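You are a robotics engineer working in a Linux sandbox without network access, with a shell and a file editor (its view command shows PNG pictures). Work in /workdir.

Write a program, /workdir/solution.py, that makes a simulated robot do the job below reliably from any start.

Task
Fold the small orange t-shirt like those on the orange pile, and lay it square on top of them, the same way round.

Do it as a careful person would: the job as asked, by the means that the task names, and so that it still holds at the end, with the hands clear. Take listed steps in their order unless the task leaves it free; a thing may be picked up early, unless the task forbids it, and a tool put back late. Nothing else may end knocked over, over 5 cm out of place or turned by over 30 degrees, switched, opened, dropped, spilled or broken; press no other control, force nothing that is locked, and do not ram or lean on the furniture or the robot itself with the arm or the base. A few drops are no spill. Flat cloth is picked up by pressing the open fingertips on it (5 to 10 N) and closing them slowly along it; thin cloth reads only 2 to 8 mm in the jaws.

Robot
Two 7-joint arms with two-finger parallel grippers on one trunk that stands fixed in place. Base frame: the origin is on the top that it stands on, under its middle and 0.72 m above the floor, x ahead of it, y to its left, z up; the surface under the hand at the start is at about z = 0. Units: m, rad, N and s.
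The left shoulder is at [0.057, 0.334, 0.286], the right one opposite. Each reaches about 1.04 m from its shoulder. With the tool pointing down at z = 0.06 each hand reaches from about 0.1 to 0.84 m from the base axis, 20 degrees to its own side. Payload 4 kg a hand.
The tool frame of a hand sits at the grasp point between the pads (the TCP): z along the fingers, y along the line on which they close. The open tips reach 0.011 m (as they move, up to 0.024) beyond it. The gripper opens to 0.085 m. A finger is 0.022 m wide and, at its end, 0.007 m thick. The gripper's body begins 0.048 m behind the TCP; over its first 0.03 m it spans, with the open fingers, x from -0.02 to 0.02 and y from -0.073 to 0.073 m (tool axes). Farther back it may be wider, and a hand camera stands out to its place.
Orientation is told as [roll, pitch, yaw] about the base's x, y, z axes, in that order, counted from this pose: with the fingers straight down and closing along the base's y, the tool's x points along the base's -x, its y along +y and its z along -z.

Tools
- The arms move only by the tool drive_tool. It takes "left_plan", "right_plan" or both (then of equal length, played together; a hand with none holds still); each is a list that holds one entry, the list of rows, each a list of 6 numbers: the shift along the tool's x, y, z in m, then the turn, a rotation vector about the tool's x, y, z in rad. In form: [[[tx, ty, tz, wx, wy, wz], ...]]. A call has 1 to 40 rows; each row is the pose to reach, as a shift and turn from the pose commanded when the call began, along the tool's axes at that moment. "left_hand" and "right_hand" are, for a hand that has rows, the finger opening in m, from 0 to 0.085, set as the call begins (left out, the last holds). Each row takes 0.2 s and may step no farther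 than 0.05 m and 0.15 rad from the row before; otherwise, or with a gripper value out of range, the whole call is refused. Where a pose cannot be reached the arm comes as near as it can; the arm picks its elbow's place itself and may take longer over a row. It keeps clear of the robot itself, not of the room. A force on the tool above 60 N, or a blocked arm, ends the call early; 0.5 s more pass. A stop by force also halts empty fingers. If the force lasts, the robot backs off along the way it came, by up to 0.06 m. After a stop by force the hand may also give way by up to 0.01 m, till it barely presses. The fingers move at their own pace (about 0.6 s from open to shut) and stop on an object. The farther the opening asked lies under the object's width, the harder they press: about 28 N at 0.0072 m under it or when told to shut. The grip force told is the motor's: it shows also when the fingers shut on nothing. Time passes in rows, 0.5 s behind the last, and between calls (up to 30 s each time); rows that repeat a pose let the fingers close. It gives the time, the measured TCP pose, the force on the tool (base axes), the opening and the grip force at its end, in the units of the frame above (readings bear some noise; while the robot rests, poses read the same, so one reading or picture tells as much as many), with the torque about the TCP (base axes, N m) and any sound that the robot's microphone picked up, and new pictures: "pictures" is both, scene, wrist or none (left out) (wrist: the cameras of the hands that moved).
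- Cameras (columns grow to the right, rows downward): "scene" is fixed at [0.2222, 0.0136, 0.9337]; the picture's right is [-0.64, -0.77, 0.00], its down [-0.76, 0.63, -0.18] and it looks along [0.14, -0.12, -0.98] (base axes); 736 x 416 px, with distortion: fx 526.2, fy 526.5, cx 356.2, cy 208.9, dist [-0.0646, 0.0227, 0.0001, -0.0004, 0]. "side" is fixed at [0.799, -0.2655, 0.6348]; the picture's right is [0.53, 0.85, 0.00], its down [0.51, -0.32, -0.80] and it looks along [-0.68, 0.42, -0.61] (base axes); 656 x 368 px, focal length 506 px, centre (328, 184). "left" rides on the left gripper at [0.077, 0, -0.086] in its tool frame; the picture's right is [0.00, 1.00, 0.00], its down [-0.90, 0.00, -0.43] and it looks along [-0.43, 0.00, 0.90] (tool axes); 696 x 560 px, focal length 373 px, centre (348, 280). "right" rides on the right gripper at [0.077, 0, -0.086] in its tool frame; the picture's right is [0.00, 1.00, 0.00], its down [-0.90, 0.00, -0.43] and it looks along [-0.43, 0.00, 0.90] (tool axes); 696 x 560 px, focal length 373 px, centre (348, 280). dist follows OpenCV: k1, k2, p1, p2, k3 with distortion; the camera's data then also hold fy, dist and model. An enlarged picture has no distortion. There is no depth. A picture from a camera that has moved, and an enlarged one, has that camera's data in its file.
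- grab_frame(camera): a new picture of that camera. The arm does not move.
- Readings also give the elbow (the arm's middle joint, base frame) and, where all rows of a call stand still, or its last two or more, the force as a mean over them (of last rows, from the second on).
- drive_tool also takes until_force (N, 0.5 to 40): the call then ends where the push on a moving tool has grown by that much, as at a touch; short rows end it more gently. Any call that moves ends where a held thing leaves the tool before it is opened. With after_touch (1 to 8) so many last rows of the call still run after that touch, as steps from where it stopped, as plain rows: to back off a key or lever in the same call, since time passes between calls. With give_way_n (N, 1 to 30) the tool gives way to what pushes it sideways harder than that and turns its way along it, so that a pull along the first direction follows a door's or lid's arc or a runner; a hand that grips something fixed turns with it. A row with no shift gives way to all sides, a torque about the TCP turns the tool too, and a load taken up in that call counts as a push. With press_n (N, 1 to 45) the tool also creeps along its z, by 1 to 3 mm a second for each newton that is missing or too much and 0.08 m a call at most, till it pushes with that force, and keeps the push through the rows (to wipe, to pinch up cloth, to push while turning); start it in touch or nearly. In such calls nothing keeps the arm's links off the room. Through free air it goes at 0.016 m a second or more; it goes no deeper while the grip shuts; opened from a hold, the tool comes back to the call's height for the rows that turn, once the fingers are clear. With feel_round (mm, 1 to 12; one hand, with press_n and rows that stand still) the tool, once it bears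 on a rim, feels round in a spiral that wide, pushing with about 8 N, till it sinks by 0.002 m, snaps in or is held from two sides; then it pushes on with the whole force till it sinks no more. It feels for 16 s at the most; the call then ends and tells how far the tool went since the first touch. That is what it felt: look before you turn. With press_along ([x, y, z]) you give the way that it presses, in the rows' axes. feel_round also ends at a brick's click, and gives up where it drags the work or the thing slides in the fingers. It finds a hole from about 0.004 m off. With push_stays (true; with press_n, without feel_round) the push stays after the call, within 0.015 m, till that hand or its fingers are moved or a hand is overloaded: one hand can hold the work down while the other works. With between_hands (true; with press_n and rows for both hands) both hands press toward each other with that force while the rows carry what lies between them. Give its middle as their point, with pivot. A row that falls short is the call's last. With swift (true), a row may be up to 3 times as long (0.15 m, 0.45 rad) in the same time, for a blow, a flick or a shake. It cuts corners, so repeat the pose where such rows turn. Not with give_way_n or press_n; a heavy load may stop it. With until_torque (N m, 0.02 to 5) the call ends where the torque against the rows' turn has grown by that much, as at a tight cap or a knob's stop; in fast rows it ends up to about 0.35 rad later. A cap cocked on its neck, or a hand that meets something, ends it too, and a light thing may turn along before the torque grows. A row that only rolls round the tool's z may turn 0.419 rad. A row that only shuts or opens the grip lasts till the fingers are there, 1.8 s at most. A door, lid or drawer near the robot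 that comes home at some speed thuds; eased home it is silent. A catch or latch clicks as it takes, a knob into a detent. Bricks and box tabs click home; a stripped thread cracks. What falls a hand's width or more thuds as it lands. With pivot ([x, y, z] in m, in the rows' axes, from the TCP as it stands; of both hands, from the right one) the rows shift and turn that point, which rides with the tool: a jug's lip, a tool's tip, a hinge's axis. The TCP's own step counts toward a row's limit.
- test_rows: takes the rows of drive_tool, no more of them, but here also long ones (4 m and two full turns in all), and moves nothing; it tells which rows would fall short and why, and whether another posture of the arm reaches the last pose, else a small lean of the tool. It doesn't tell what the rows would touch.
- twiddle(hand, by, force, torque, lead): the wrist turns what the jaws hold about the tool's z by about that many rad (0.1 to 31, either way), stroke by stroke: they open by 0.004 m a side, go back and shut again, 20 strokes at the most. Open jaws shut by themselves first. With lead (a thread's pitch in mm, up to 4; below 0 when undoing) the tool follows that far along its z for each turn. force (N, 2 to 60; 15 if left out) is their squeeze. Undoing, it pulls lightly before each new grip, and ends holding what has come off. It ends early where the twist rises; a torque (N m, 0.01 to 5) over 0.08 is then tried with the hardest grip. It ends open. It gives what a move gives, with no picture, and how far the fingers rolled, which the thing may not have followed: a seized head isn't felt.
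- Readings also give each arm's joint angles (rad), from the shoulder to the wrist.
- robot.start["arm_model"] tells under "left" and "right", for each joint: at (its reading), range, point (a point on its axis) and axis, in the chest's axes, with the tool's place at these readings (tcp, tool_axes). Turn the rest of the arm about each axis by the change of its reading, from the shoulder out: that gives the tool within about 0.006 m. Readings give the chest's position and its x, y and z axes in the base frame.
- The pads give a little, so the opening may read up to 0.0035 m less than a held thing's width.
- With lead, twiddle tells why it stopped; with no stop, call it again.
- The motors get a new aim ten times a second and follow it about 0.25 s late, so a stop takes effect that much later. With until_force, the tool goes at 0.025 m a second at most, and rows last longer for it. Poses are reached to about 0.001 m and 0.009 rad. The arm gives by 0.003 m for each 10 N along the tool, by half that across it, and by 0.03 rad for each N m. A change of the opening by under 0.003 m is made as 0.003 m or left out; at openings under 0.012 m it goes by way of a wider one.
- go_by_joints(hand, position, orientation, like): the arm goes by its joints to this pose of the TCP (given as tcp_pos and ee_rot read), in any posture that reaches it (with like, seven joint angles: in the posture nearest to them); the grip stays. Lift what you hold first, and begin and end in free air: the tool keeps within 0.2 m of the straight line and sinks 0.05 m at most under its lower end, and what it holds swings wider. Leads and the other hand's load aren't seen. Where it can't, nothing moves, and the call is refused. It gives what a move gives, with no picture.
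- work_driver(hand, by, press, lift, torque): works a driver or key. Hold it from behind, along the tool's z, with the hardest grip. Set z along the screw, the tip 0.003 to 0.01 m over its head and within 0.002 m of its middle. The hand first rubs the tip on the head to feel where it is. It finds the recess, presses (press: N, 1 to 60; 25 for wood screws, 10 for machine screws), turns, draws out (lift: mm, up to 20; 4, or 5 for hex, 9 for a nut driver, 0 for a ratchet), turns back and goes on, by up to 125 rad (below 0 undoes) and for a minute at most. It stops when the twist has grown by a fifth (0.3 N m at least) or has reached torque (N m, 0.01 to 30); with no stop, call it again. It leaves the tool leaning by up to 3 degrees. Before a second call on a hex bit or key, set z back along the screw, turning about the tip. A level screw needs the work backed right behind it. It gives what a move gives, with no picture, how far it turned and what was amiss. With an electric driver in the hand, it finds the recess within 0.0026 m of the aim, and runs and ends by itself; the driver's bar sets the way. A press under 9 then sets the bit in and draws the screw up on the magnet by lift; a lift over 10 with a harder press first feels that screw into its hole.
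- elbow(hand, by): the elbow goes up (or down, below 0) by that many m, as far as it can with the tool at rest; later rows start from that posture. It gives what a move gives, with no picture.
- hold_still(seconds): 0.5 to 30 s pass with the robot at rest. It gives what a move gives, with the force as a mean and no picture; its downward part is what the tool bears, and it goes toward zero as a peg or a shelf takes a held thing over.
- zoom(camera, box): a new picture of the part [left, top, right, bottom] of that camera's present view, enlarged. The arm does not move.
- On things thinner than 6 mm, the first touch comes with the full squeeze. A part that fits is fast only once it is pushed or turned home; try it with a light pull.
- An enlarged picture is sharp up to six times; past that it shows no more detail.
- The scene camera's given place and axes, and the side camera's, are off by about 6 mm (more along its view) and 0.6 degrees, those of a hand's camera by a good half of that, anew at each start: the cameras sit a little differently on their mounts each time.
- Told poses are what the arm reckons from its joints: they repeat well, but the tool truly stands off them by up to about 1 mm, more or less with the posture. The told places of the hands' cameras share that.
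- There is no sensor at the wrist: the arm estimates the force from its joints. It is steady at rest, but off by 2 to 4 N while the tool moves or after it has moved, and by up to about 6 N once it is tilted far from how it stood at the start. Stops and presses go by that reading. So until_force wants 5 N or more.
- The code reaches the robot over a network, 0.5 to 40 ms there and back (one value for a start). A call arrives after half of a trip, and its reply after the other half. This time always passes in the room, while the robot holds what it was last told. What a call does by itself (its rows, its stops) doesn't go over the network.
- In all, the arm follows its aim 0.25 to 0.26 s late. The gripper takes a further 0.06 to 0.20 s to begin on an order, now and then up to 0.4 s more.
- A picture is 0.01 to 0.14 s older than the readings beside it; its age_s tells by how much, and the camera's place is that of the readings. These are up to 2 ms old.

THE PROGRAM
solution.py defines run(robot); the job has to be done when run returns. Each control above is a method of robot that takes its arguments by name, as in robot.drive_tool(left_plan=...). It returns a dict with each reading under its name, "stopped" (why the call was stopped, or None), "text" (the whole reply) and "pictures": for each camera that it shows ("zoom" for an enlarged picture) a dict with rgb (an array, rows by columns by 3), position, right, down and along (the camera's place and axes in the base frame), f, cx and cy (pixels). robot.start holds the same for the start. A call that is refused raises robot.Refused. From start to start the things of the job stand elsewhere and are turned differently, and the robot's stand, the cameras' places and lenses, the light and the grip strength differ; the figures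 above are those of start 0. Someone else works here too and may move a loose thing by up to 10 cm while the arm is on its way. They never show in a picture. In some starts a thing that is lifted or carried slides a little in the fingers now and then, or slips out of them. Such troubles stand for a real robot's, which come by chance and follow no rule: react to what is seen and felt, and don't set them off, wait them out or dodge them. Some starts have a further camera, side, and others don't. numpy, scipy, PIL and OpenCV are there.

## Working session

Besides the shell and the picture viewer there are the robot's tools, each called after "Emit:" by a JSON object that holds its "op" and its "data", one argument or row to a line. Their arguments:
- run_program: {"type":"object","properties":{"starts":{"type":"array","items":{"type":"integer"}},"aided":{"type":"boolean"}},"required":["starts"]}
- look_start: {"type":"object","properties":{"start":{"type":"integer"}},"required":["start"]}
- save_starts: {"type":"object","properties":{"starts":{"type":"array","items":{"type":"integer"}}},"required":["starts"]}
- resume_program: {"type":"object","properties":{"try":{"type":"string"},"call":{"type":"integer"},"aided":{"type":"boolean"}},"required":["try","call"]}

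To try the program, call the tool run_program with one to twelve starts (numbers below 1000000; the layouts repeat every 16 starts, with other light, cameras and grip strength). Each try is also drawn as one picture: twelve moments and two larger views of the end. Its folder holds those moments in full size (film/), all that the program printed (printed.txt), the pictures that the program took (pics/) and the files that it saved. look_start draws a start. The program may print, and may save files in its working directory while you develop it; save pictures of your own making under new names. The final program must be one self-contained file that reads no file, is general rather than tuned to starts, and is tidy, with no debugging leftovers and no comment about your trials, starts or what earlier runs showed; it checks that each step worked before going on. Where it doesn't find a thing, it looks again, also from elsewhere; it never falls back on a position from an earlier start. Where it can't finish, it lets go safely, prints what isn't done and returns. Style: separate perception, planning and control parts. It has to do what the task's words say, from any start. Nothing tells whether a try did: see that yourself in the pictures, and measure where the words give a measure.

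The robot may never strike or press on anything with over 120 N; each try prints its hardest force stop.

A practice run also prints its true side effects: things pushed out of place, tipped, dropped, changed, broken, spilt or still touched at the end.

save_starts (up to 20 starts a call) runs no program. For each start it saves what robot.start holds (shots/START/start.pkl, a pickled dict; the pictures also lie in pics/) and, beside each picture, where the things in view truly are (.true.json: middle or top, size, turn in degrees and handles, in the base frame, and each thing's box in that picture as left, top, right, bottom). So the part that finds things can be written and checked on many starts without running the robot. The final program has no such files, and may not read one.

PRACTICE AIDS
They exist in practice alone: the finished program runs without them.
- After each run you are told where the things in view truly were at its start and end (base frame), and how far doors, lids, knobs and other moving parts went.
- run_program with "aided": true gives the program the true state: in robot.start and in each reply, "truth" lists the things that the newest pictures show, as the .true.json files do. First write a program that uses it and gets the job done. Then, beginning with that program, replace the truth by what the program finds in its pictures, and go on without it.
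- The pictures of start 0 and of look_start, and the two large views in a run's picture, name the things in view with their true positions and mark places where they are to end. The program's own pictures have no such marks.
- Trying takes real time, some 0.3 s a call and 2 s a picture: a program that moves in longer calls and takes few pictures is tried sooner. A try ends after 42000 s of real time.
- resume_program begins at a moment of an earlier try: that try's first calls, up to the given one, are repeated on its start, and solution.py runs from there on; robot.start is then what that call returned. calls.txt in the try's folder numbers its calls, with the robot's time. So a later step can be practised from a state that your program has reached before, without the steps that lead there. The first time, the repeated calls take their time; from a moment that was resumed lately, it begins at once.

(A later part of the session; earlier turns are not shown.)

View /workdir/m.png

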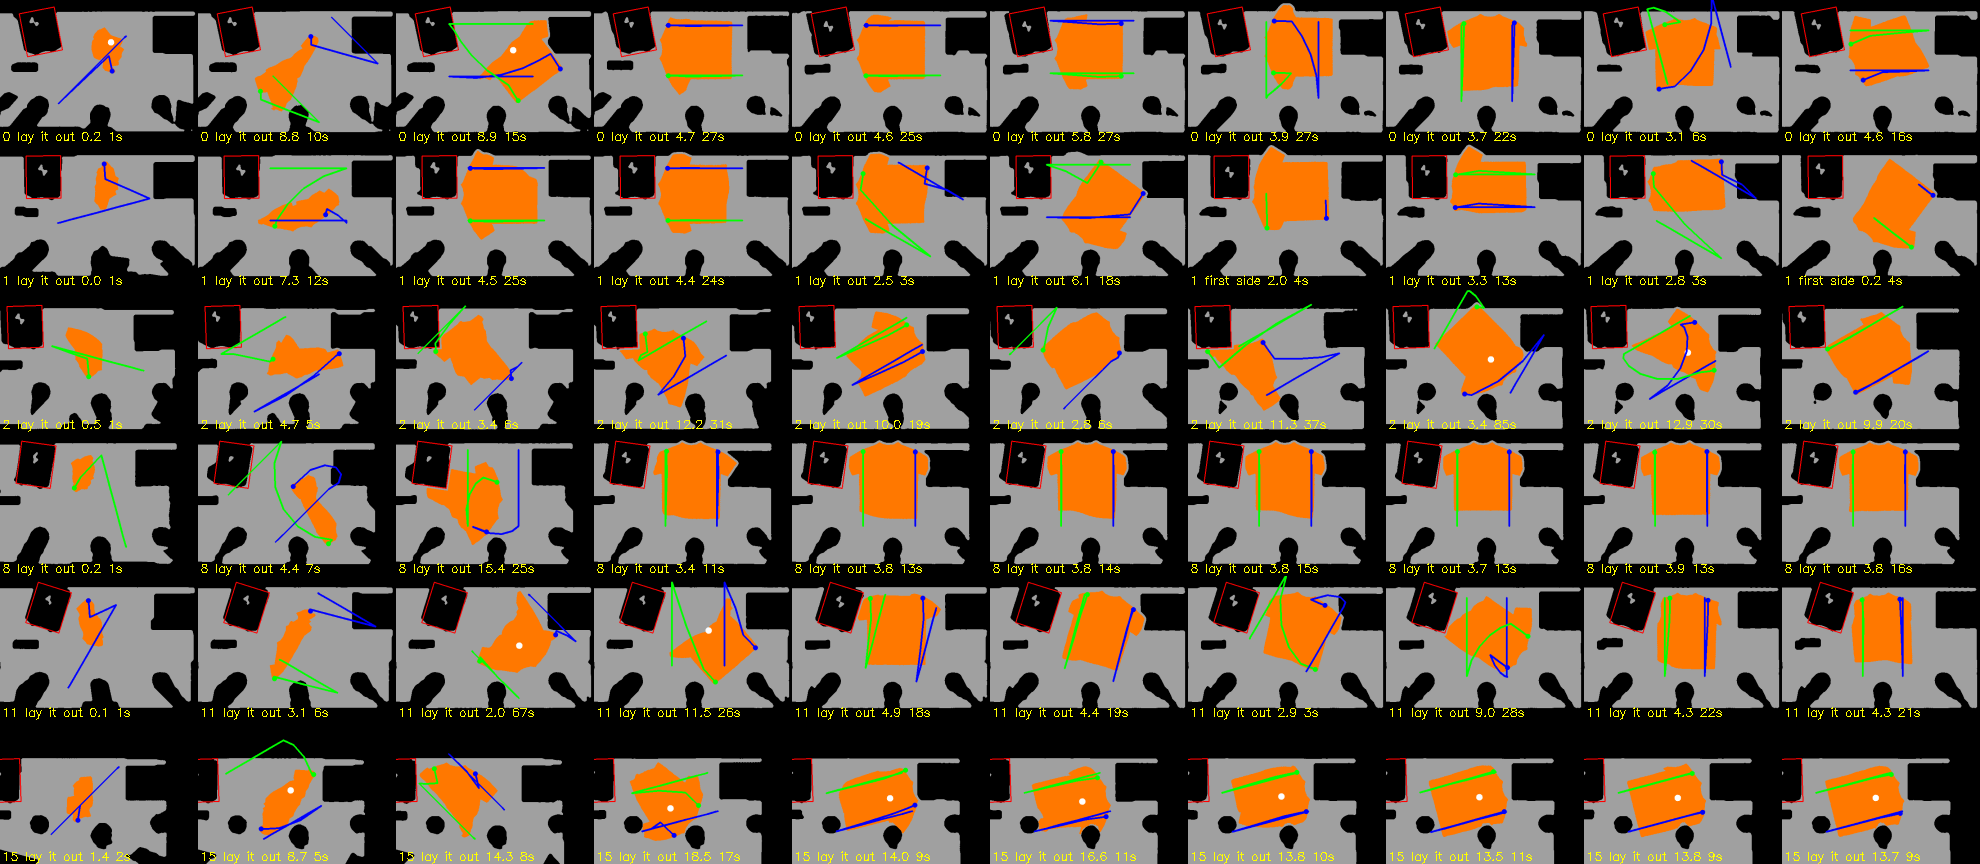

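```bash
cd /workdir; ls -la . dev; wc -l dev/s*.py; cat dev/mk.sh
```

```text
.:
total 16748
drwxr-xr-x  7 agent agent    4096 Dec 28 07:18 .
drwxr-xr-x 22 root  root     4096 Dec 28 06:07 ..
drwxr-xr-x  2 agent agent    4096 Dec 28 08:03 dev
-rw-r--r--  1 agent agent  537390 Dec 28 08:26 m.png
-rw-r--r--  1 agent agent 2462508 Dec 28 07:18 m2.png
-rw-r--r--  1 agent agent 3400217 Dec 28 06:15 m_left.png
-rw-r--r--  1 agent agent 3357848 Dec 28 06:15 m_right.png
-rw-r--r--  1 agent agent 3575246 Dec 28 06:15 m_scene.png
-rw-r--r--  1 agent agent 3755925 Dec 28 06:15 m_side.png
drwxr-xr-x  2 agent agent    4096 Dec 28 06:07 pics
drwxr-xr-x 25 agent agent    4096 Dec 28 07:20 runs
drwxr-xr-x 30 agent agent    4096 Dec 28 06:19 shots
-rw-r--r--  1 agent agent   16214 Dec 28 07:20 solution.py
drwxr-xr-x  3 agent agent    4096 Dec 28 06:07 start0

dev:
total 220
drwxr-xr-x 2 agent agent  4096 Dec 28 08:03 .
drwxr-xr-x 7 agent agent  4096 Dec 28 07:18 ..
-rw-r--r-- 1 agent agent  1146 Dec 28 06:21 e1.py
-rw-r--r-- 1 agent agent  1460 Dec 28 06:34 e2.py
-rw-r--r-- 1 agent agent  1557 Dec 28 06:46 e3.py
-rw-r--r-- 1 agent agent  2429 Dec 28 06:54 e4.py
-rw-r--r-- 1 agent agent  1533 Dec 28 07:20 e5.py
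-rw-r--r-- 1 agent agent   300 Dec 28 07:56 ed.py
-rw-r--r-- 1 agent agent  3117 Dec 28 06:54 fake.py
-rw-r--r-- 1 agent agent  1120 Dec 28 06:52 kin.py
-rw-r--r-- 1 agent agent   682 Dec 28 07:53 lib.py
-rw-r--r-- 1 agent agent  3756 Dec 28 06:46 lib0.py
-rwxr-xr-x 1 agent agent   154 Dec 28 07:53 mk.sh
-rw-r--r-- 1 agent agent   716 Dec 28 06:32 mont.py
-rw-r--r-- 1 agent agent  4589 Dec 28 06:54 p_ctl0.py
-rw-r--r-- 1 agent agent  9420 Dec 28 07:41 p_fit.py
-rw-r--r-- 1 agent agent  3462 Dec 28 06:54 p_head.py
-rw-r--r-- 1 agent agent  4912 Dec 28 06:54 p_kin.py
-rw-r--r-- 1 agent agent  1718 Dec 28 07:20 p_start.py
-rw-r--r-- 1 agent agent   191 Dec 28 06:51 rl.py
-rw-r--r-- 1 agent agent  7956 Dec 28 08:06 s1_geo.py
-rw-r--r-- 1 agent agent 18796 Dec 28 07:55 s2_see.py
-rw-r--r-- 1 agent agent 18331 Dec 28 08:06 s3_arm.py
-rw-r--r-- 1 agent agent 13494 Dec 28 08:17 s4_plan.py
-rw-r--r-- 1 agent agent 18464 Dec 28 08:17 s5_act.py
-rw-r--r-- 1 agent agent  9846 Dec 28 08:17 sim.py
-rw-r--r-- 1 agent agent   171 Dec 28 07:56 stack.py
-rw-r--r-- 1 agent agent  1079 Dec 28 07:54 t1.py
-rw-r--r-- 1 agent agent  1285 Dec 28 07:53 t2.py
-rw-r--r-- 1 agent agent   711 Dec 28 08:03 t3.py
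-rw-r--r-- 1 agent agent  1026 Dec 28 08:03 t4.py
-rw-r--r-- 1 agent agent  1290 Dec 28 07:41 tfit.py
-rw-r--r-- 1 agent agent  1700 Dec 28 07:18 viz.py
  195 dev/s1_geo.py
  371 dev/s2_see.py
  319 dev/s3_arm.py
  225 dev/s4_plan.py
  355 dev/s5_act.py
  133 dev/sim.py
    3 dev/stack.py
 1601 total
#!/bin/bash
# mk.sh [extra dev files]: builds solution.py
cd /workdir/dev && cat s1_geo.py s2_see.py s3_arm.py s4_plan.py s5_act.py "$@" > ../solution.py
```

```bash
cd /workdir/dev; cat s1_geo.py s2_see.py
```

```text
"""Folds the loose t-shirt like those on the pile and lays it on top of them.

The shirt is lifted and laid out until it lies flat on its face. Its sides are then folded in, its hem is
brought up to its shoulders, and the packet is turned over onto the pile. Every step begins with a fresh
look, and the look decides which step comes next.
"""
import itertools
from collections import namedtuple
from functools import partial

import cv2
import numpy as np
from scipy import ndimage
from scipy.spatial.transform import Rotation

HANDS = ("left", "right")
OTHER = {"left": "right", "right": "left"}
TOOL_DOWN = np.diag([-1.0, 1.0, -1.0])
TIP = 0.024          # how far the shut fingertips reach beyond the TCP
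MIRROR = np.array([-1.0, 1.0])


class Setback(Exception):
    """A step did not go as planned; the job goes on from a fresh look."""


# =========================================================================== geometry

def norm(v):
    return np.linalg.norm(v, axis=-1)


def unit(v):
    return np.asarray(v, float) / max(np.linalg.norm(v), 1e-9)


def heading(angle):
    return np.stack([np.cos(angle), np.sin(angle)], -1)


def angle_of(v):
    return np.arctan2(v[..., 1], v[..., 0])


def left_of(v):
    return np.array([-v[1], v[0]])


def wrap(angle):
    return (angle + np.pi) % (2 * np.pi) - np.pi


def excess(value, limit):
    return np.maximum(0, value - limit)


def at_height(xy, z):
    xy = np.asarray(xy)[..., :2]
    return np.concatenate([xy, np.full(xy.shape[:-1] + (1,), z)], -1)


def evenly(polygon, spacing):
    """Points at even distances round a closed polygon."""
    closed = np.vstack([polygon, polygon[:1]])
    run = np.r_[0, np.cumsum(norm(np.diff(closed, axis=0)))]
    at = np.linspace(0, run[-1], max(8, int(run[-1] / spacing)), endpoint=False)
    return np.stack([np.interp(at, run, closed[:, i]) for i in (0, 1)], 1)


def disc(radius, spacing):
    """Points of a grid that fill a disc round the origin."""
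    steps = np.arange(-int(radius / spacing), int(radius / spacing) + 1) * spacing
    points = np.array(list(itertools.product(steps, steps)))
    return points[norm(points) <= radius]


def sample(field, cells):
    """Values of a grid at places given in (row, column)."""
    flat = cells.astype(np.float32).reshape(-1, 2)
    grid = np.resize(flat, ((len(flat) + 1023) // 1024, 1024, 2))
    values = cv2.remap(field, grid[..., 1], grid[..., 0], cv2.INTER_LINEAR, borderMode=cv2.BORDER_REPLICATE)
    return values.ravel()[:len(flat)].reshape(cells.shape[:-1])


def behind_balls(origin, rays, centres, radii):
    """Which unit rays from the origin meet one of the balls."""
    away = norm(centres - origin)
    apart = away > radii + 0.015
    limits = np.sqrt(away[apart] ** 2 - radii[apart] ** 2)
    return (rays @ (centres[apart] - origin).T > limits).any(-1)


class Frame:
    """A place and a turn on the table. On a shirt, x runs across it and y from its collar toward its hem."""

    def __init__(self, origin, angle):
        self.origin, self.angle = np.asarray(origin, float), float(angle)
        self.axes = heading(np.array([angle, angle + np.pi / 2]))

    def place(self, points):
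        return np.asarray(points) @ self.axes + self.origin

    def local(self, points):
        return (np.asarray(points) - self.origin) @ self.axes.T


class Way:
    """A pose of the fingertips. At yaw 0 the fingers close along y and the camera stands out to -x;
    `lean` is the level direction toward which the fingers point, with the angle as its length.
    `step` is the longest row on the way to this pose."""

    def __init__(self, xy, z, yaw, lean=(0.0, 0.0), step=0.045):
        self.tip, self.yaw = np.array([xy[0], xy[1], z], float), float(yaw)
        self.lean, self.step = np.asarray(lean, float), step

    @classmethod
    def of_tool(cls, tcp, axes):
        fingers = axes[:, 2]
        lean = unit(fingers[:2]) * np.arccos(np.clip(-fingers[2], -1, 1))
        upright = Rotation.from_rotvec([lean[1], -lean[0], 0]).as_matrix().T @ axes
        tip = tcp + TIP * fingers
        return cls(tip, tip[2], angle_of(-upright[:2, 0]), lean)

    def but(self, xy=None, z=None, yaw=None, lean=None, step=None):
        return Way(self.tip if xy is None else xy, self.tip[2] if z is None else z,
                   self.yaw if yaw is None else yaw, self.lean if lean is None else lean, step or self.step)

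    def toward(self, other, share):
        tip = self.tip + share * (other.tip - self.tip)
        return Way(tip, tip[2], self.yaw + share * (other.yaw - self.yaw),
                   self.lean + share * (other.lean - self.lean))

    def rows_to(self, other):
        lean, spin = norm(other.lean - self.lean), abs(other.yaw - self.yaw)
        shift = norm(other.tip - self.tip) + TIP * lean
        turn = np.hypot(spin, lean) + 0.3 * min(lean, spin)
        return max(1, int(np.ceil(max(shift / other.step, turn / 0.14))))


def tool_poses(ways):
    """TCP positions and tool axes of a list of poses."""
    lean = np.array([[w.lean[1], -w.lean[0], 0.0] for w in ways])
    spin = np.array([[0.0, 0.0, w.yaw] for w in ways])
    axes = (Rotation.from_rotvec(lean) * Rotation.from_rotvec(spin)).as_matrix() @ TOOL_DOWN
    return np.array([w.tip for w in ways]) - TIP * axes[:, :, 2], axes


def in_rows(routes):
    """Cuts routes of equal length, each beginning with its starting pose, into rows played together."""
    rows = {hand: [] for hand in routes}
    for k in range(1, len(next(iter(routes.values())))):
        count = max(route[k - 1].rows_to(route[k]) for route in routes.values())
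        for hand, route in routes.items():
            rows[hand] += [route[k - 1].toward(route[k], (i + 1) / count) for i in range(count)]
    return rows


def fingertip_drop(opening):
    """How much less far the fingertips reach at this opening than when shut."""
    swing = (opening / 2 - 0.0053) / 0.057
    return 0.057 * (1 - np.sqrt(1 - swing ** 2))


class Shape:
    """A region of the plane given by its outline, with its signed distance (below 0 inside)."""
    CELL = 0.002

    def __init__(self, outline):
        outline = np.asarray(outline, float)
        area = cv2.contourArea(outline.astype(np.float32), oriented=True)
        self.outline, self.area = (outline, area) if area > 0 else (outline[::-1], -area)
        self.corner = outline.min(0) - 0.1
        mask = np.zeros(((outline.max(0) + 0.1 - self.corner) / self.CELL).astype(int), np.uint8)
        cv2.fillPoly(mask, [np.round((outline - self.corner)[:, ::-1] / self.CELL * 16).astype(np.int32)], 1, shift=4)
        self.middle = self.corner + np.argwhere(mask).mean(0) * self.CELL
        field = ndimage.distance_transform_edt(1 - mask) - ndimage.distance_transform_edt(mask)
        self.field = (ndimage.gaussian_filter(field - 0.5 * np.sign(field) + 0.5, 0.7) * self.CELL).astype(np.float32)

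    def distance(self, points):
        return sample(self.field, (np.asarray(points) - self.corner) / self.CELL)

    def sides(self, tolerance, hull=False):
        """The outline as straight pieces (start, end), counter-clockwise."""
        points = self.outline.astype(np.float32)
        points = cv2.approxPolyDP(cv2.convexHull(points) if hull else points, tolerance, True)[:, 0].astype(float)
        return list(zip(points, np.roll(points, -1, 0)))

    def tips(self):
        """The corners that stand out: (point, outward direction, sharpness from 0.5 to 1)."""
        edge, ring = evenly(self.outline, 0.004), heading(np.linspace(0, 2 * np.pi, 48, endpoint=False))
        outside = np.mean([np.clip(0.5 + self.distance(edge[:, None] + r * ring) / 0.008, 0, 1)
                           for r in (0.02, 0.035, 0.05)], 0)
        sharpness = outside.mean(1)
        peaks = (sharpness == ndimage.maximum_filter1d(sharpness, 21, mode="wrap")) & (sharpness > 0.52)
        return [(edge[i], unit(outside[i] @ ring), sharpness[i]) for i in np.flatnonzero(peaks)]


# =========================================================================== perception: pictures

UNSEEN, THING, TABLE, CLOTH, WHITE = range(5)
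CELL, MAP_CORNER, MAP_SIZE = 0.002, np.array([-0.4, -0.9]), (650, 900)
MAP = (MAP_CORNER + CELL * np.moveaxis(np.indices(MAP_SIZE), 0, -1)).astype(np.float32)


def distance_to(mask):
    """How many cells each cell lies from the mask."""
    return cv2.distanceTransform((~mask).astype(np.uint8), cv2.DIST_L2, 5)


def map_mask(polygon):
    mask = np.zeros(MAP_SIZE, np.uint8)
    cv2.fillPoly(mask, [np.round((polygon - MAP_CORNER)[:, ::-1] / CELL).astype(np.int32)], 1)
    return mask > 0


def label_pixels(rgb, hidden):
    """Sorts pixels by colour. The cloth is orange amid the table's cooler colour, which is learnt from there."""
    colour = cv2.GaussianBlur(rgb.astype(np.float32), (0, 0), 0.8) + 4
    red, yellow = np.moveaxis(np.log(colour[..., :2] / colour[..., 1:]), -1, 0)
    warmth = cv2.GaussianBlur(red + yellow, (0, 0), 1.5)
    parts = ndimage.label(ndimage.binary_opening((red > 0.4) & (yellow > 0.3) & ~hidden))[0]
    core, around = np.zeros_like(hidden), np.zeros_like(hidden)
    for index in np.flatnonzero(np.bincount(parts.ravel())[1:] > 300) + 1:
        part = parts == index
        ring = (np.abs(distance_to(part) - 18) < 12) & (parts == 0) & ~hidden
        if 0.45 < red[part].mean() < 0.77 and (warmth[ring] < 0.25).sum() > 0.55 * ring.sum() + 100:
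            core, around = core | part, around | (ring & (warmth < 0.25))
    if not core.any():
        return np.full(hidden.shape, UNSEEN, np.uint8)
    table, away = np.median(colour[around], 0), distance_to(core)
    white = (colour[..., 0] > max(0.85 * np.median(colour[core][:, 0]), 1.35 * table[0])) & (yellow < 0.4)
    white = ndimage.binary_opening(white & (red > np.median(red[around]) + 0.1))
    labels = np.full(hidden.shape, THING, np.uint8)
    labels[(warmth < np.median(warmth[around]) + 0.11) & (colour[..., 1] > 0.35 * table[1])] = TABLE
    labels[white & (away < 20)] = WHITE
    labels[(red > np.median(red[core]) - 0.25) & (yellow > 0.3) & (away < 4)] = CLOTH
    labels[hidden] = UNSEEN
    return labels


class View:
    """One picture with its pixels labelled; what the robot itself hides counts as unseen."""

    def __init__(self, picture, centres, radii):
        self.picture, self.position = picture, np.array(picture["position"], float)
        self.axes = np.array([picture[name] for name in ("right", "down", "along")], float)
        rows, columns = picture["rgb"].shape[:2]
        v, u = np.mgrid[1.5:rows:4, 1.5:columns:4]
        rays = at_height(np.stack([u - picture["cx"], v - picture["cy"]], -1), picture["f"]) @ self.axes
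        hidden = behind_balls(self.position, rays / norm(rays)[..., None], centres, radii)
        self.labels = label_pixels(picture["rgb"], np.kron(hidden, np.ones((4, 4)))[:rows, :columns] > 0)

    def labels_at(self, points, z):
        """The labels of a grid of points on the level at this height."""
        picture = self.picture
        seen = (at_height(points, z) - self.position) @ self.axes.T
        depth = np.maximum(seen[..., 2], 1e-3)
        x, y = np.clip(seen[..., 0] / depth, -1.2, 1.2), np.clip(seen[..., 1] / depth, -1.2, 1.2)
        if picture.get("dist") is not None:
            k1, k2, p1, p2, k3 = (list(picture["dist"]) + [0.0] * 5)[:5]
            r = x * x + y * y
            radial = 1 + r * (k1 + r * (k2 + r * k3))
            x, y = (x * radial + 2 * p1 * x * y + p2 * (r + 2 * x * x),
                    y * radial + p1 * (r + 2 * y * y) + 2 * p2 * x * y)
        u = np.where(seen[..., 2] > 0.02, picture["cx"] + picture["f"] * x, -9)
        v = picture["cy"] + picture.get("fy", picture["f"]) * y
        return cv2.remap(self.labels, u.astype(np.float32), v.astype(np.float32), cv2.INTER_NEAREST)

    def onto_level(self, points, z):
        """Where points are seen to lie on the level at this height."""
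        rays = points - self.position
        return (self.position + rays * (z - self.position[2]) / rays[..., 2:])[..., :2]


def from_above(views, z=0.004, pile=None):
    """A map of labels from some views, the first ones counting first. The pile's cloth is left out."""
    labels = np.zeros(MAP_SIZE, np.uint8)
    for view in views:
        seen = view.labels_at(MAP, z)
        if pile is not None:
            rim = pile.box.rim(0.012)
            shadow = np.vstack([rim, view.onto_level(at_height(rim, pile.top), z)]).astype(np.float32)
            seen[map_mask(cv2.convexHull(shadow)[:, 0]) & (seen >= CLOTH)] = THING
        labels = np.where(labels == UNSEEN, seen, labels)
    return labels


class Patch:
    """A piece of orange cloth on a map: its shape, where it runs out of sight and where its print shows."""

    def __init__(self, cells, labels):
        self.shape = Shape(MAP_CORNER + CELL * cells)
        self.cut = MAP_CORNER + CELL * cells[distance_to(labels == UNSEEN)[tuple(cells.T)] < 3]
        self.whole = len(self.cut) < 4
        inside = map_mask(self.shape.outline)
        marks, count = ndimage.label(inside & (labels != CLOTH) & (labels != UNSEEN))
        white = ndimage.sum(labels == WHITE, marks, np.arange(1, count + 1)) * CELL ** 2
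        shows = count > 0 and white.max() > 1e-4
        self.print_at = MAP[marks == 1 + np.argmax(white)].mean(0).astype(float) if shows else None


def patches_on(labels, parted=False):
    """The pieces of cloth on a map, the largest first. With `parted`, those that only touch count as two."""
    cloth = labels == CLOTH
    near_print = distance_to((labels == WHITE) & (distance_to(cloth) < 3)) < 18
    closed = distance_to(distance_to(cloth) > 18) > 18
    mask = ndimage.binary_opening(ndimage.binary_fill_holes(cloth | (closed & near_print)), iterations=2)
    if parted:
        cores = ndimage.label(distance_to(~mask) > 0.06 / CELL)[0]
        nearest = cores[tuple(ndimage.distance_transform_edt(cores == 0, return_indices=True)[1])]
        mask &= ndimage.maximum_filter(nearest, 3) == ndimage.minimum_filter(nearest, 3)
    outlines = cv2.findContours(mask.astype(np.uint8), cv2.RETR_EXTERNAL, cv2.CHAIN_APPROX_NONE)[0]
    outlines = sorted(outlines, key=cv2.contourArea, reverse=True)[:4]
    return [Patch(o[:, 0, ::-1], labels) for o in outlines if cv2.contourArea(o) * CELL ** 2 > 0.004]


class TableTop:
    """Where the table is known to be free, but for the shirt itself."""

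    def __init__(self):
        self.free, self.field = np.zeros(MAP_SIZE, bool), None

    def update(self, labels, shirt=None):
        free = labels == TABLE
        if shirt is not None:
            free |= distance_to(map_mask(shirt.shape.outline)) < 6
        self.free = np.where(labels == UNSEEN, self.free, free)
        smooth = cv2.medianBlur(self.free.astype(np.uint8), 9) > 0
        self.field = (distance_to(~smooth) - distance_to(smooth)) * np.float32(CELL)

    def room(self, points):
        """How far points are from anything else and from the table's edge; below 0 where it is not free."""
        return sample(self.field, (np.asarray(points) - MAP_CORNER) / CELL)


# =========================================================================== perception: folded shirts

class Box:
    """The rectangle that a folded shirt fills. Its frame lies at the middle of the collar end."""
    COLLAR = 0.012       # how far the collar's tips stand out of that end

    def __init__(self, shape, angle):
        edge = evenly(shape.outline, 0.003)
        directions = angle_of(np.roll(edge, -6, 0) - np.roll(edge, 6, 0))
        for window in (0.35, 0.2, 0.12, 0.12):
            off = wrap(4 * (directions - angle)) / 4
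            angle += np.average(off, weights=np.exp(-(off / window) ** 2) + 1e-9)
        frame, steps = Frame(shape.middle, angle), np.arange(-0.32, 0.32, 0.001)
        inside = shape.distance(frame.place(np.stack(np.meshgrid(steps, steps, indexing="ij"), -1))) < 0
        (left, right), (top, bottom) = self.usual_ends(inside.T, steps), self.usual_ends(inside, steps)
        self.frame = Frame(frame.place([(left + right) / 2, top - self.COLLAR]), angle)
        self.width, self.length = right - left, bottom - top + self.COLLAR
        self.middle = self.frame.place([0, self.length / 2])
        self.filled = float(np.mean(shape.distance(evenly(self.rim(-0.018), 0.005)) < 0))
        outside = self.beyond(edge)
        self.stray, self.sticks_out = edge[np.argmax(outside)], float(outside.max())

    @staticmethod
    def usual_ends(lines, steps):
        lines = lines[lines.sum(1) > 0.6 * np.percentile(lines.sum(1)[lines.any(1)], 70)]
        return np.median(steps[lines.argmax(1)]), np.median(steps[::-1][lines[:, ::-1].argmax(1)])

    def rim(self, margin=0.0):
        x = self.width / 2 + margin
        top = -margin + (self.COLLAR if margin < 0 else 0)
        return self.frame.place([[-x, top], [x, top], [x, self.length + margin], [-x, self.length + margin]])

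    def beyond(self, points):
        """How far points lie outside."""
        half = np.array([self.width, self.length]) / 2
        return (np.abs(self.frame.local(points) - [0, half[1]]) - half).max(-1)


def folded_box(patch):
    """The box of a folded shirt whose print shows, or None if the patch is no such thing."""
    if patch.print_at is None:
        return None
    corners = cv2.boxPoints(cv2.minAreaRect(patch.shape.outline.astype(np.float32))).astype(float)
    along = max(corners[1] - corners[0], corners[2] - corners[1], key=norm)
    along *= np.sign(along @ (patch.print_at - patch.shape.middle)) or 1
    box = Box(patch.shape, angle_of(along) - np.pi / 2)
    return box if box.filled > 0.85 and box.sticks_out < 0.04 and box.length < 0.32 else None


class Pile:
    """The pile of folded shirts, measured from two views taken side by side."""

    def __init__(self, views, near):
        prints = [self.patch(view, 0.0, near).print_at for view in views]
        if any(point is None for point in prints):
            raise Setback("the print on the pile does not show")
        slopes = [(view.position[:2] - point) / view.position[2] for view, point in zip(views, prints)]
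        apart = slopes[0] - slopes[1]
        self.top = float(np.clip((prints[1] - prints[0]) @ apart / (apart @ apart), 0.01, 0.2))
        self.print_at = prints[0] + self.top * slopes[0]
        self.seen = self.patch(views[0], self.top - 0.01, near)
        self.box = folded_box(self.seen)

    @staticmethod
    def patch(view, z, near):
        found = [p for p in patches_on(from_above([view], z), parted=True) if norm(p.shape.middle - near) < 0.2]
        if not found:
            raise Setback("the pile is not where it was")
        return min(found, key=lambda p: norm(p.shape.middle - near) + (p.print_at is None))


# =========================================================================== perception: the loose shirt

# The shirt's pattern, in m: across from its middle, and down from the collar's tips.
HALF_PATTERN = [(0.0, 0.016), (0.03, 0.012), (0.052, 0.0), (0.066, 0.011), (0.155, 0.046), (0.2, 0.072),
                (0.252, 0.114), (0.202, 0.19), (0.164, 0.175), (0.16, 0.425)]
PATTERN = np.array(HALF_PATTERN + [(-x, y) for x, y in HALF_PATTERN[:0:-1]])
LENGTH, HALF_WIDTH = 0.425, 0.16
PRINT_AT = np.array([0.0, 0.145])
FLAT = Shape(PATTERN)
RIM, FINE_RIM = evenly(FLAT.outline, 0.025), evenly(FLAT.outline, 0.006)


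# A lay is the pattern turned, shifted and then folded over along straight creases, one after the other:
# the numbers [turn, x, y] and for each crease [direction of its outward normal, its distance from the origin].

def creases_of(lays):
    return [(heading(lays[:, k])[:, None], lays[:, k + 1, None]) for k in range(3, lays.shape[1], 2)]


def turned(points, angles):
    c, s = np.cos(angles)[:, None], np.sin(angles)[:, None]
    return np.stack([c * points[..., 0] - s * points[..., 1], s * points[..., 0] + c * points[..., 1]], -1)


def beyond(points, normal, offset):
    return points[..., 0] * normal[..., 0] + points[..., 1] * normal[..., 1] - offset


def on_table(lays, pattern_points):
    """Where points of the pattern lie (lay, point, 2)."""
    points = turned(pattern_points[None], lays[:, 0]) + lays[:, None, 1:3]
    for normal, offset in creases_of(lays):
        points = points - 2 * np.maximum(0, beyond(points, normal, offset))[..., None] * normal
    return points


def layer_distances(lays, points):
    """Signed distance of table points from each layer of the lays (layer, lay, point)."""
    layers = [(points[None], -1.0)]
    for normal, offset in creases_of(lays)[::-1]:
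        split = []
        for spot, floor in layers:
            over = beyond(spot, normal, offset)
            split += [(spot, np.maximum(floor, over)), (spot - 2 * over[..., None] * normal, np.maximum(floor, over))]
        layers = split
    return np.array([np.maximum(floor, FLAT.distance(turned(spot - lays[:, None, 1:3], -lays[:, 0])))
                     for spot, floor in layers])


def misfits(lays, shape, edge):
    """How far the seen edge is from each lay's edge, and how far each lay sticks out of what is seen."""
    return np.hstack([layer_distances(lays, edge).min(0), np.maximum(0, shape.distance(on_table(lays, RIM)))])


def misfit_cost(misfit, scale):
    return (misfit ** 2 / (misfit ** 2 + scale ** 2)).sum(1) * 100 / misfit.shape[1]


def refine(lays, shape, edge):
    """Robust Gauss-Newton steps on many lays at once."""
    size = lays.shape[1]
    nudge = np.diag([0.008, 0.002, 0.002] + [0.008, 0.002] * (size // 2 - 1))
    for scale in (0.03, 0.025, 0.02, 0.015, 0.012, 0.01, 0.008, 0.008):
        misfit = misfits(lays, shape, edge)
        slope = np.stack([misfits(lays + n, shape, edge) - misfit for n in nudge], 2)
        weighted = slope * (1 / (1 + (misfit / scale) ** 2) ** 2)[..., None]
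        square = weighted.transpose(0, 2, 1) @ slope + 2e-6 * np.eye(size)
        step = np.linalg.solve(square, weighted.transpose(0, 2, 1) @ misfit[..., None])[..., 0]
        lays = lays - np.clip(step, -10, 10) @ nudge
    return lays, misfit_cost(misfits(lays, shape, edge), 0.008)


def first_guesses(sides, creases):
    """Lays with these creases in which a side of the pattern lies along a seen side."""
    pieces = np.array(sides)
    for angle, offset in creases[::-1]:
        mirrored = pieces - 2 * beyond(pieces, heading(angle), offset)[..., None] * heading(angle)
        pieces = np.vstack([pieces, mirrored[np.abs(mirrored - pieces).max((1, 2)) > 0.03, ::-1]])
    guesses = []
    for start, end in FLAT.sides(0.012):
        along = pieces[:, 1] - pieces[:, 0]
        fits = norm(along) < norm(end - start) + 0.13
        turn = angle_of(along[fits]) - angle_of(end - start)
        for k, corner in enumerate((start, end)):
            shift = pieces[fits, k] - turned(corner[None, None], turn)[:, 0]
            guesses.append(np.column_stack([turn, shift, np.tile(np.ravel(creases), (len(turn), 1))]))
    return np.vstack(guesses)


class Lay:
    """One reading of how the shirt lies, and how well it agrees with the outline that is seen."""

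    def __init__(self, numbers, cost, shape):
        self.numbers, self.cost, self.shape = numbers[None], cost, shape
        self.creases = (len(numbers) - 3) // 2
        self.frame = Frame(numbers[1:3] + shape.middle, numbers[0])

    def place(self, pattern_points):
        return on_table(self.numbers, np.atleast_2d(pattern_points))[0] + self.shape.middle

    def layers(self, point):
        return int((layer_distances(self.numbers, point[None] - self.shape.middle) < 0).sum())

    def turned_over(self, pattern_point):
        """Whether the creases have turned this point of the pattern over."""
        origin, x, y = self.place(pattern_point + np.array([[0, 0], [1e-5, 0], [0, 1e-5]]))
        return left_of(x - origin) @ (y - origin) < 0

    def match(self, pattern_point, reach=0.05, leeway=0.02):
        """Where a point of the pattern lies when the rim near it is fitted by itself, and how well that fits."""
        rim, shifts = self.place(FINE_RIM[norm(FINE_RIM - pattern_point) < reach]), disc(leeway, 0.002)
        fits = np.exp(-(self.shape.distance(rim + shifts[:, None]) / 0.007) ** 2).mean(1) - 5 * norm(shifts)
        return self.place(pattern_point)[0] + shifts[np.argmax(fits)], float(max(0, fits.max()))


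def lay_near(shape, frame, crease_sides=(), crease=0.0):
    """The lay that a shirt has taken which was to lie in this frame, with these sides folded in."""
    centred, origin = Shape(shape.outline - shape.middle), frame.origin - shape.middle
    numbers = [frame.angle, *origin]
    for side in crease_sides:
        normal = side * frame.axes[0]
        numbers += [angle_of(normal), normal @ origin + crease]
    lays, costs = refine(np.array([numbers]), centred, evenly(centred.outline, 0.012))
    return Lay(lays[0], costs[0], shape)


def read_lays(shape):
    """The best lays with none, one and two creases for a seen outline, the likeliest first."""
    centred = Shape(shape.outline - shape.middle)
    sides = [s for s in centred.sides(0.006) if norm(s[1] - s[0]) > 0.04]
    edge, rough_edge = evenly(centred.outline, 0.012), evenly(centred.outline, 0.03)
    lines, outer = [], []
    for start, end in sorted(centred.sides(0.008, hull=True) + centred.sides(0.012) + sides,
                             key=lambda s: -norm(s[1] - s[0])):
        normal = -left_of(unit(end - start))
        line = (angle_of(normal), float(normal @ start))
        if norm(end - start) > 0.06 and all(
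                abs(wrap(line[0] - a)) > 0.2 or abs(line[1] - d) > 0.025 for a, d in lines):
            lines.append(line)
            if np.mean(beyond(edge, normal, line[1]) > 0.015) < 0.12:
                outer.append(line)
    found = []
    for choices in ([[]], [[b] for b in outer], [[a, b] for a in lines[:9] for b in outer[:7] if a != b]):
        kept = []
        for creases in choices:
            guesses = first_guesses(sides, creases)
            kept.append(guesses[np.argsort(misfit_cost(misfits(guesses, centred, rough_edge), 0.025))[:24]])
        if kept:
            guesses = np.vstack(kept)
            guesses = guesses[np.argsort(misfit_cost(misfits(guesses, centred, edge), 0.025))[:200]]
            lays, costs = refine(guesses, centred, edge)
            found += [Lay(lays[i], costs[i] + 2.5 * len(choices[0]), shape) for i in np.argsort(costs)[:60]]
    distinct = []
    for lay in sorted(found, key=lambda lay: lay.cost):
        marks = lay.place(RIM), lay.place(RIM * MIRROR)
        if all(lay.creases != other.creases or
               min(norm(m - other.place(RIM)).mean() for m in marks) > 0.02 for other in distinct):
            distinct.append(lay)
    return distinct
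```

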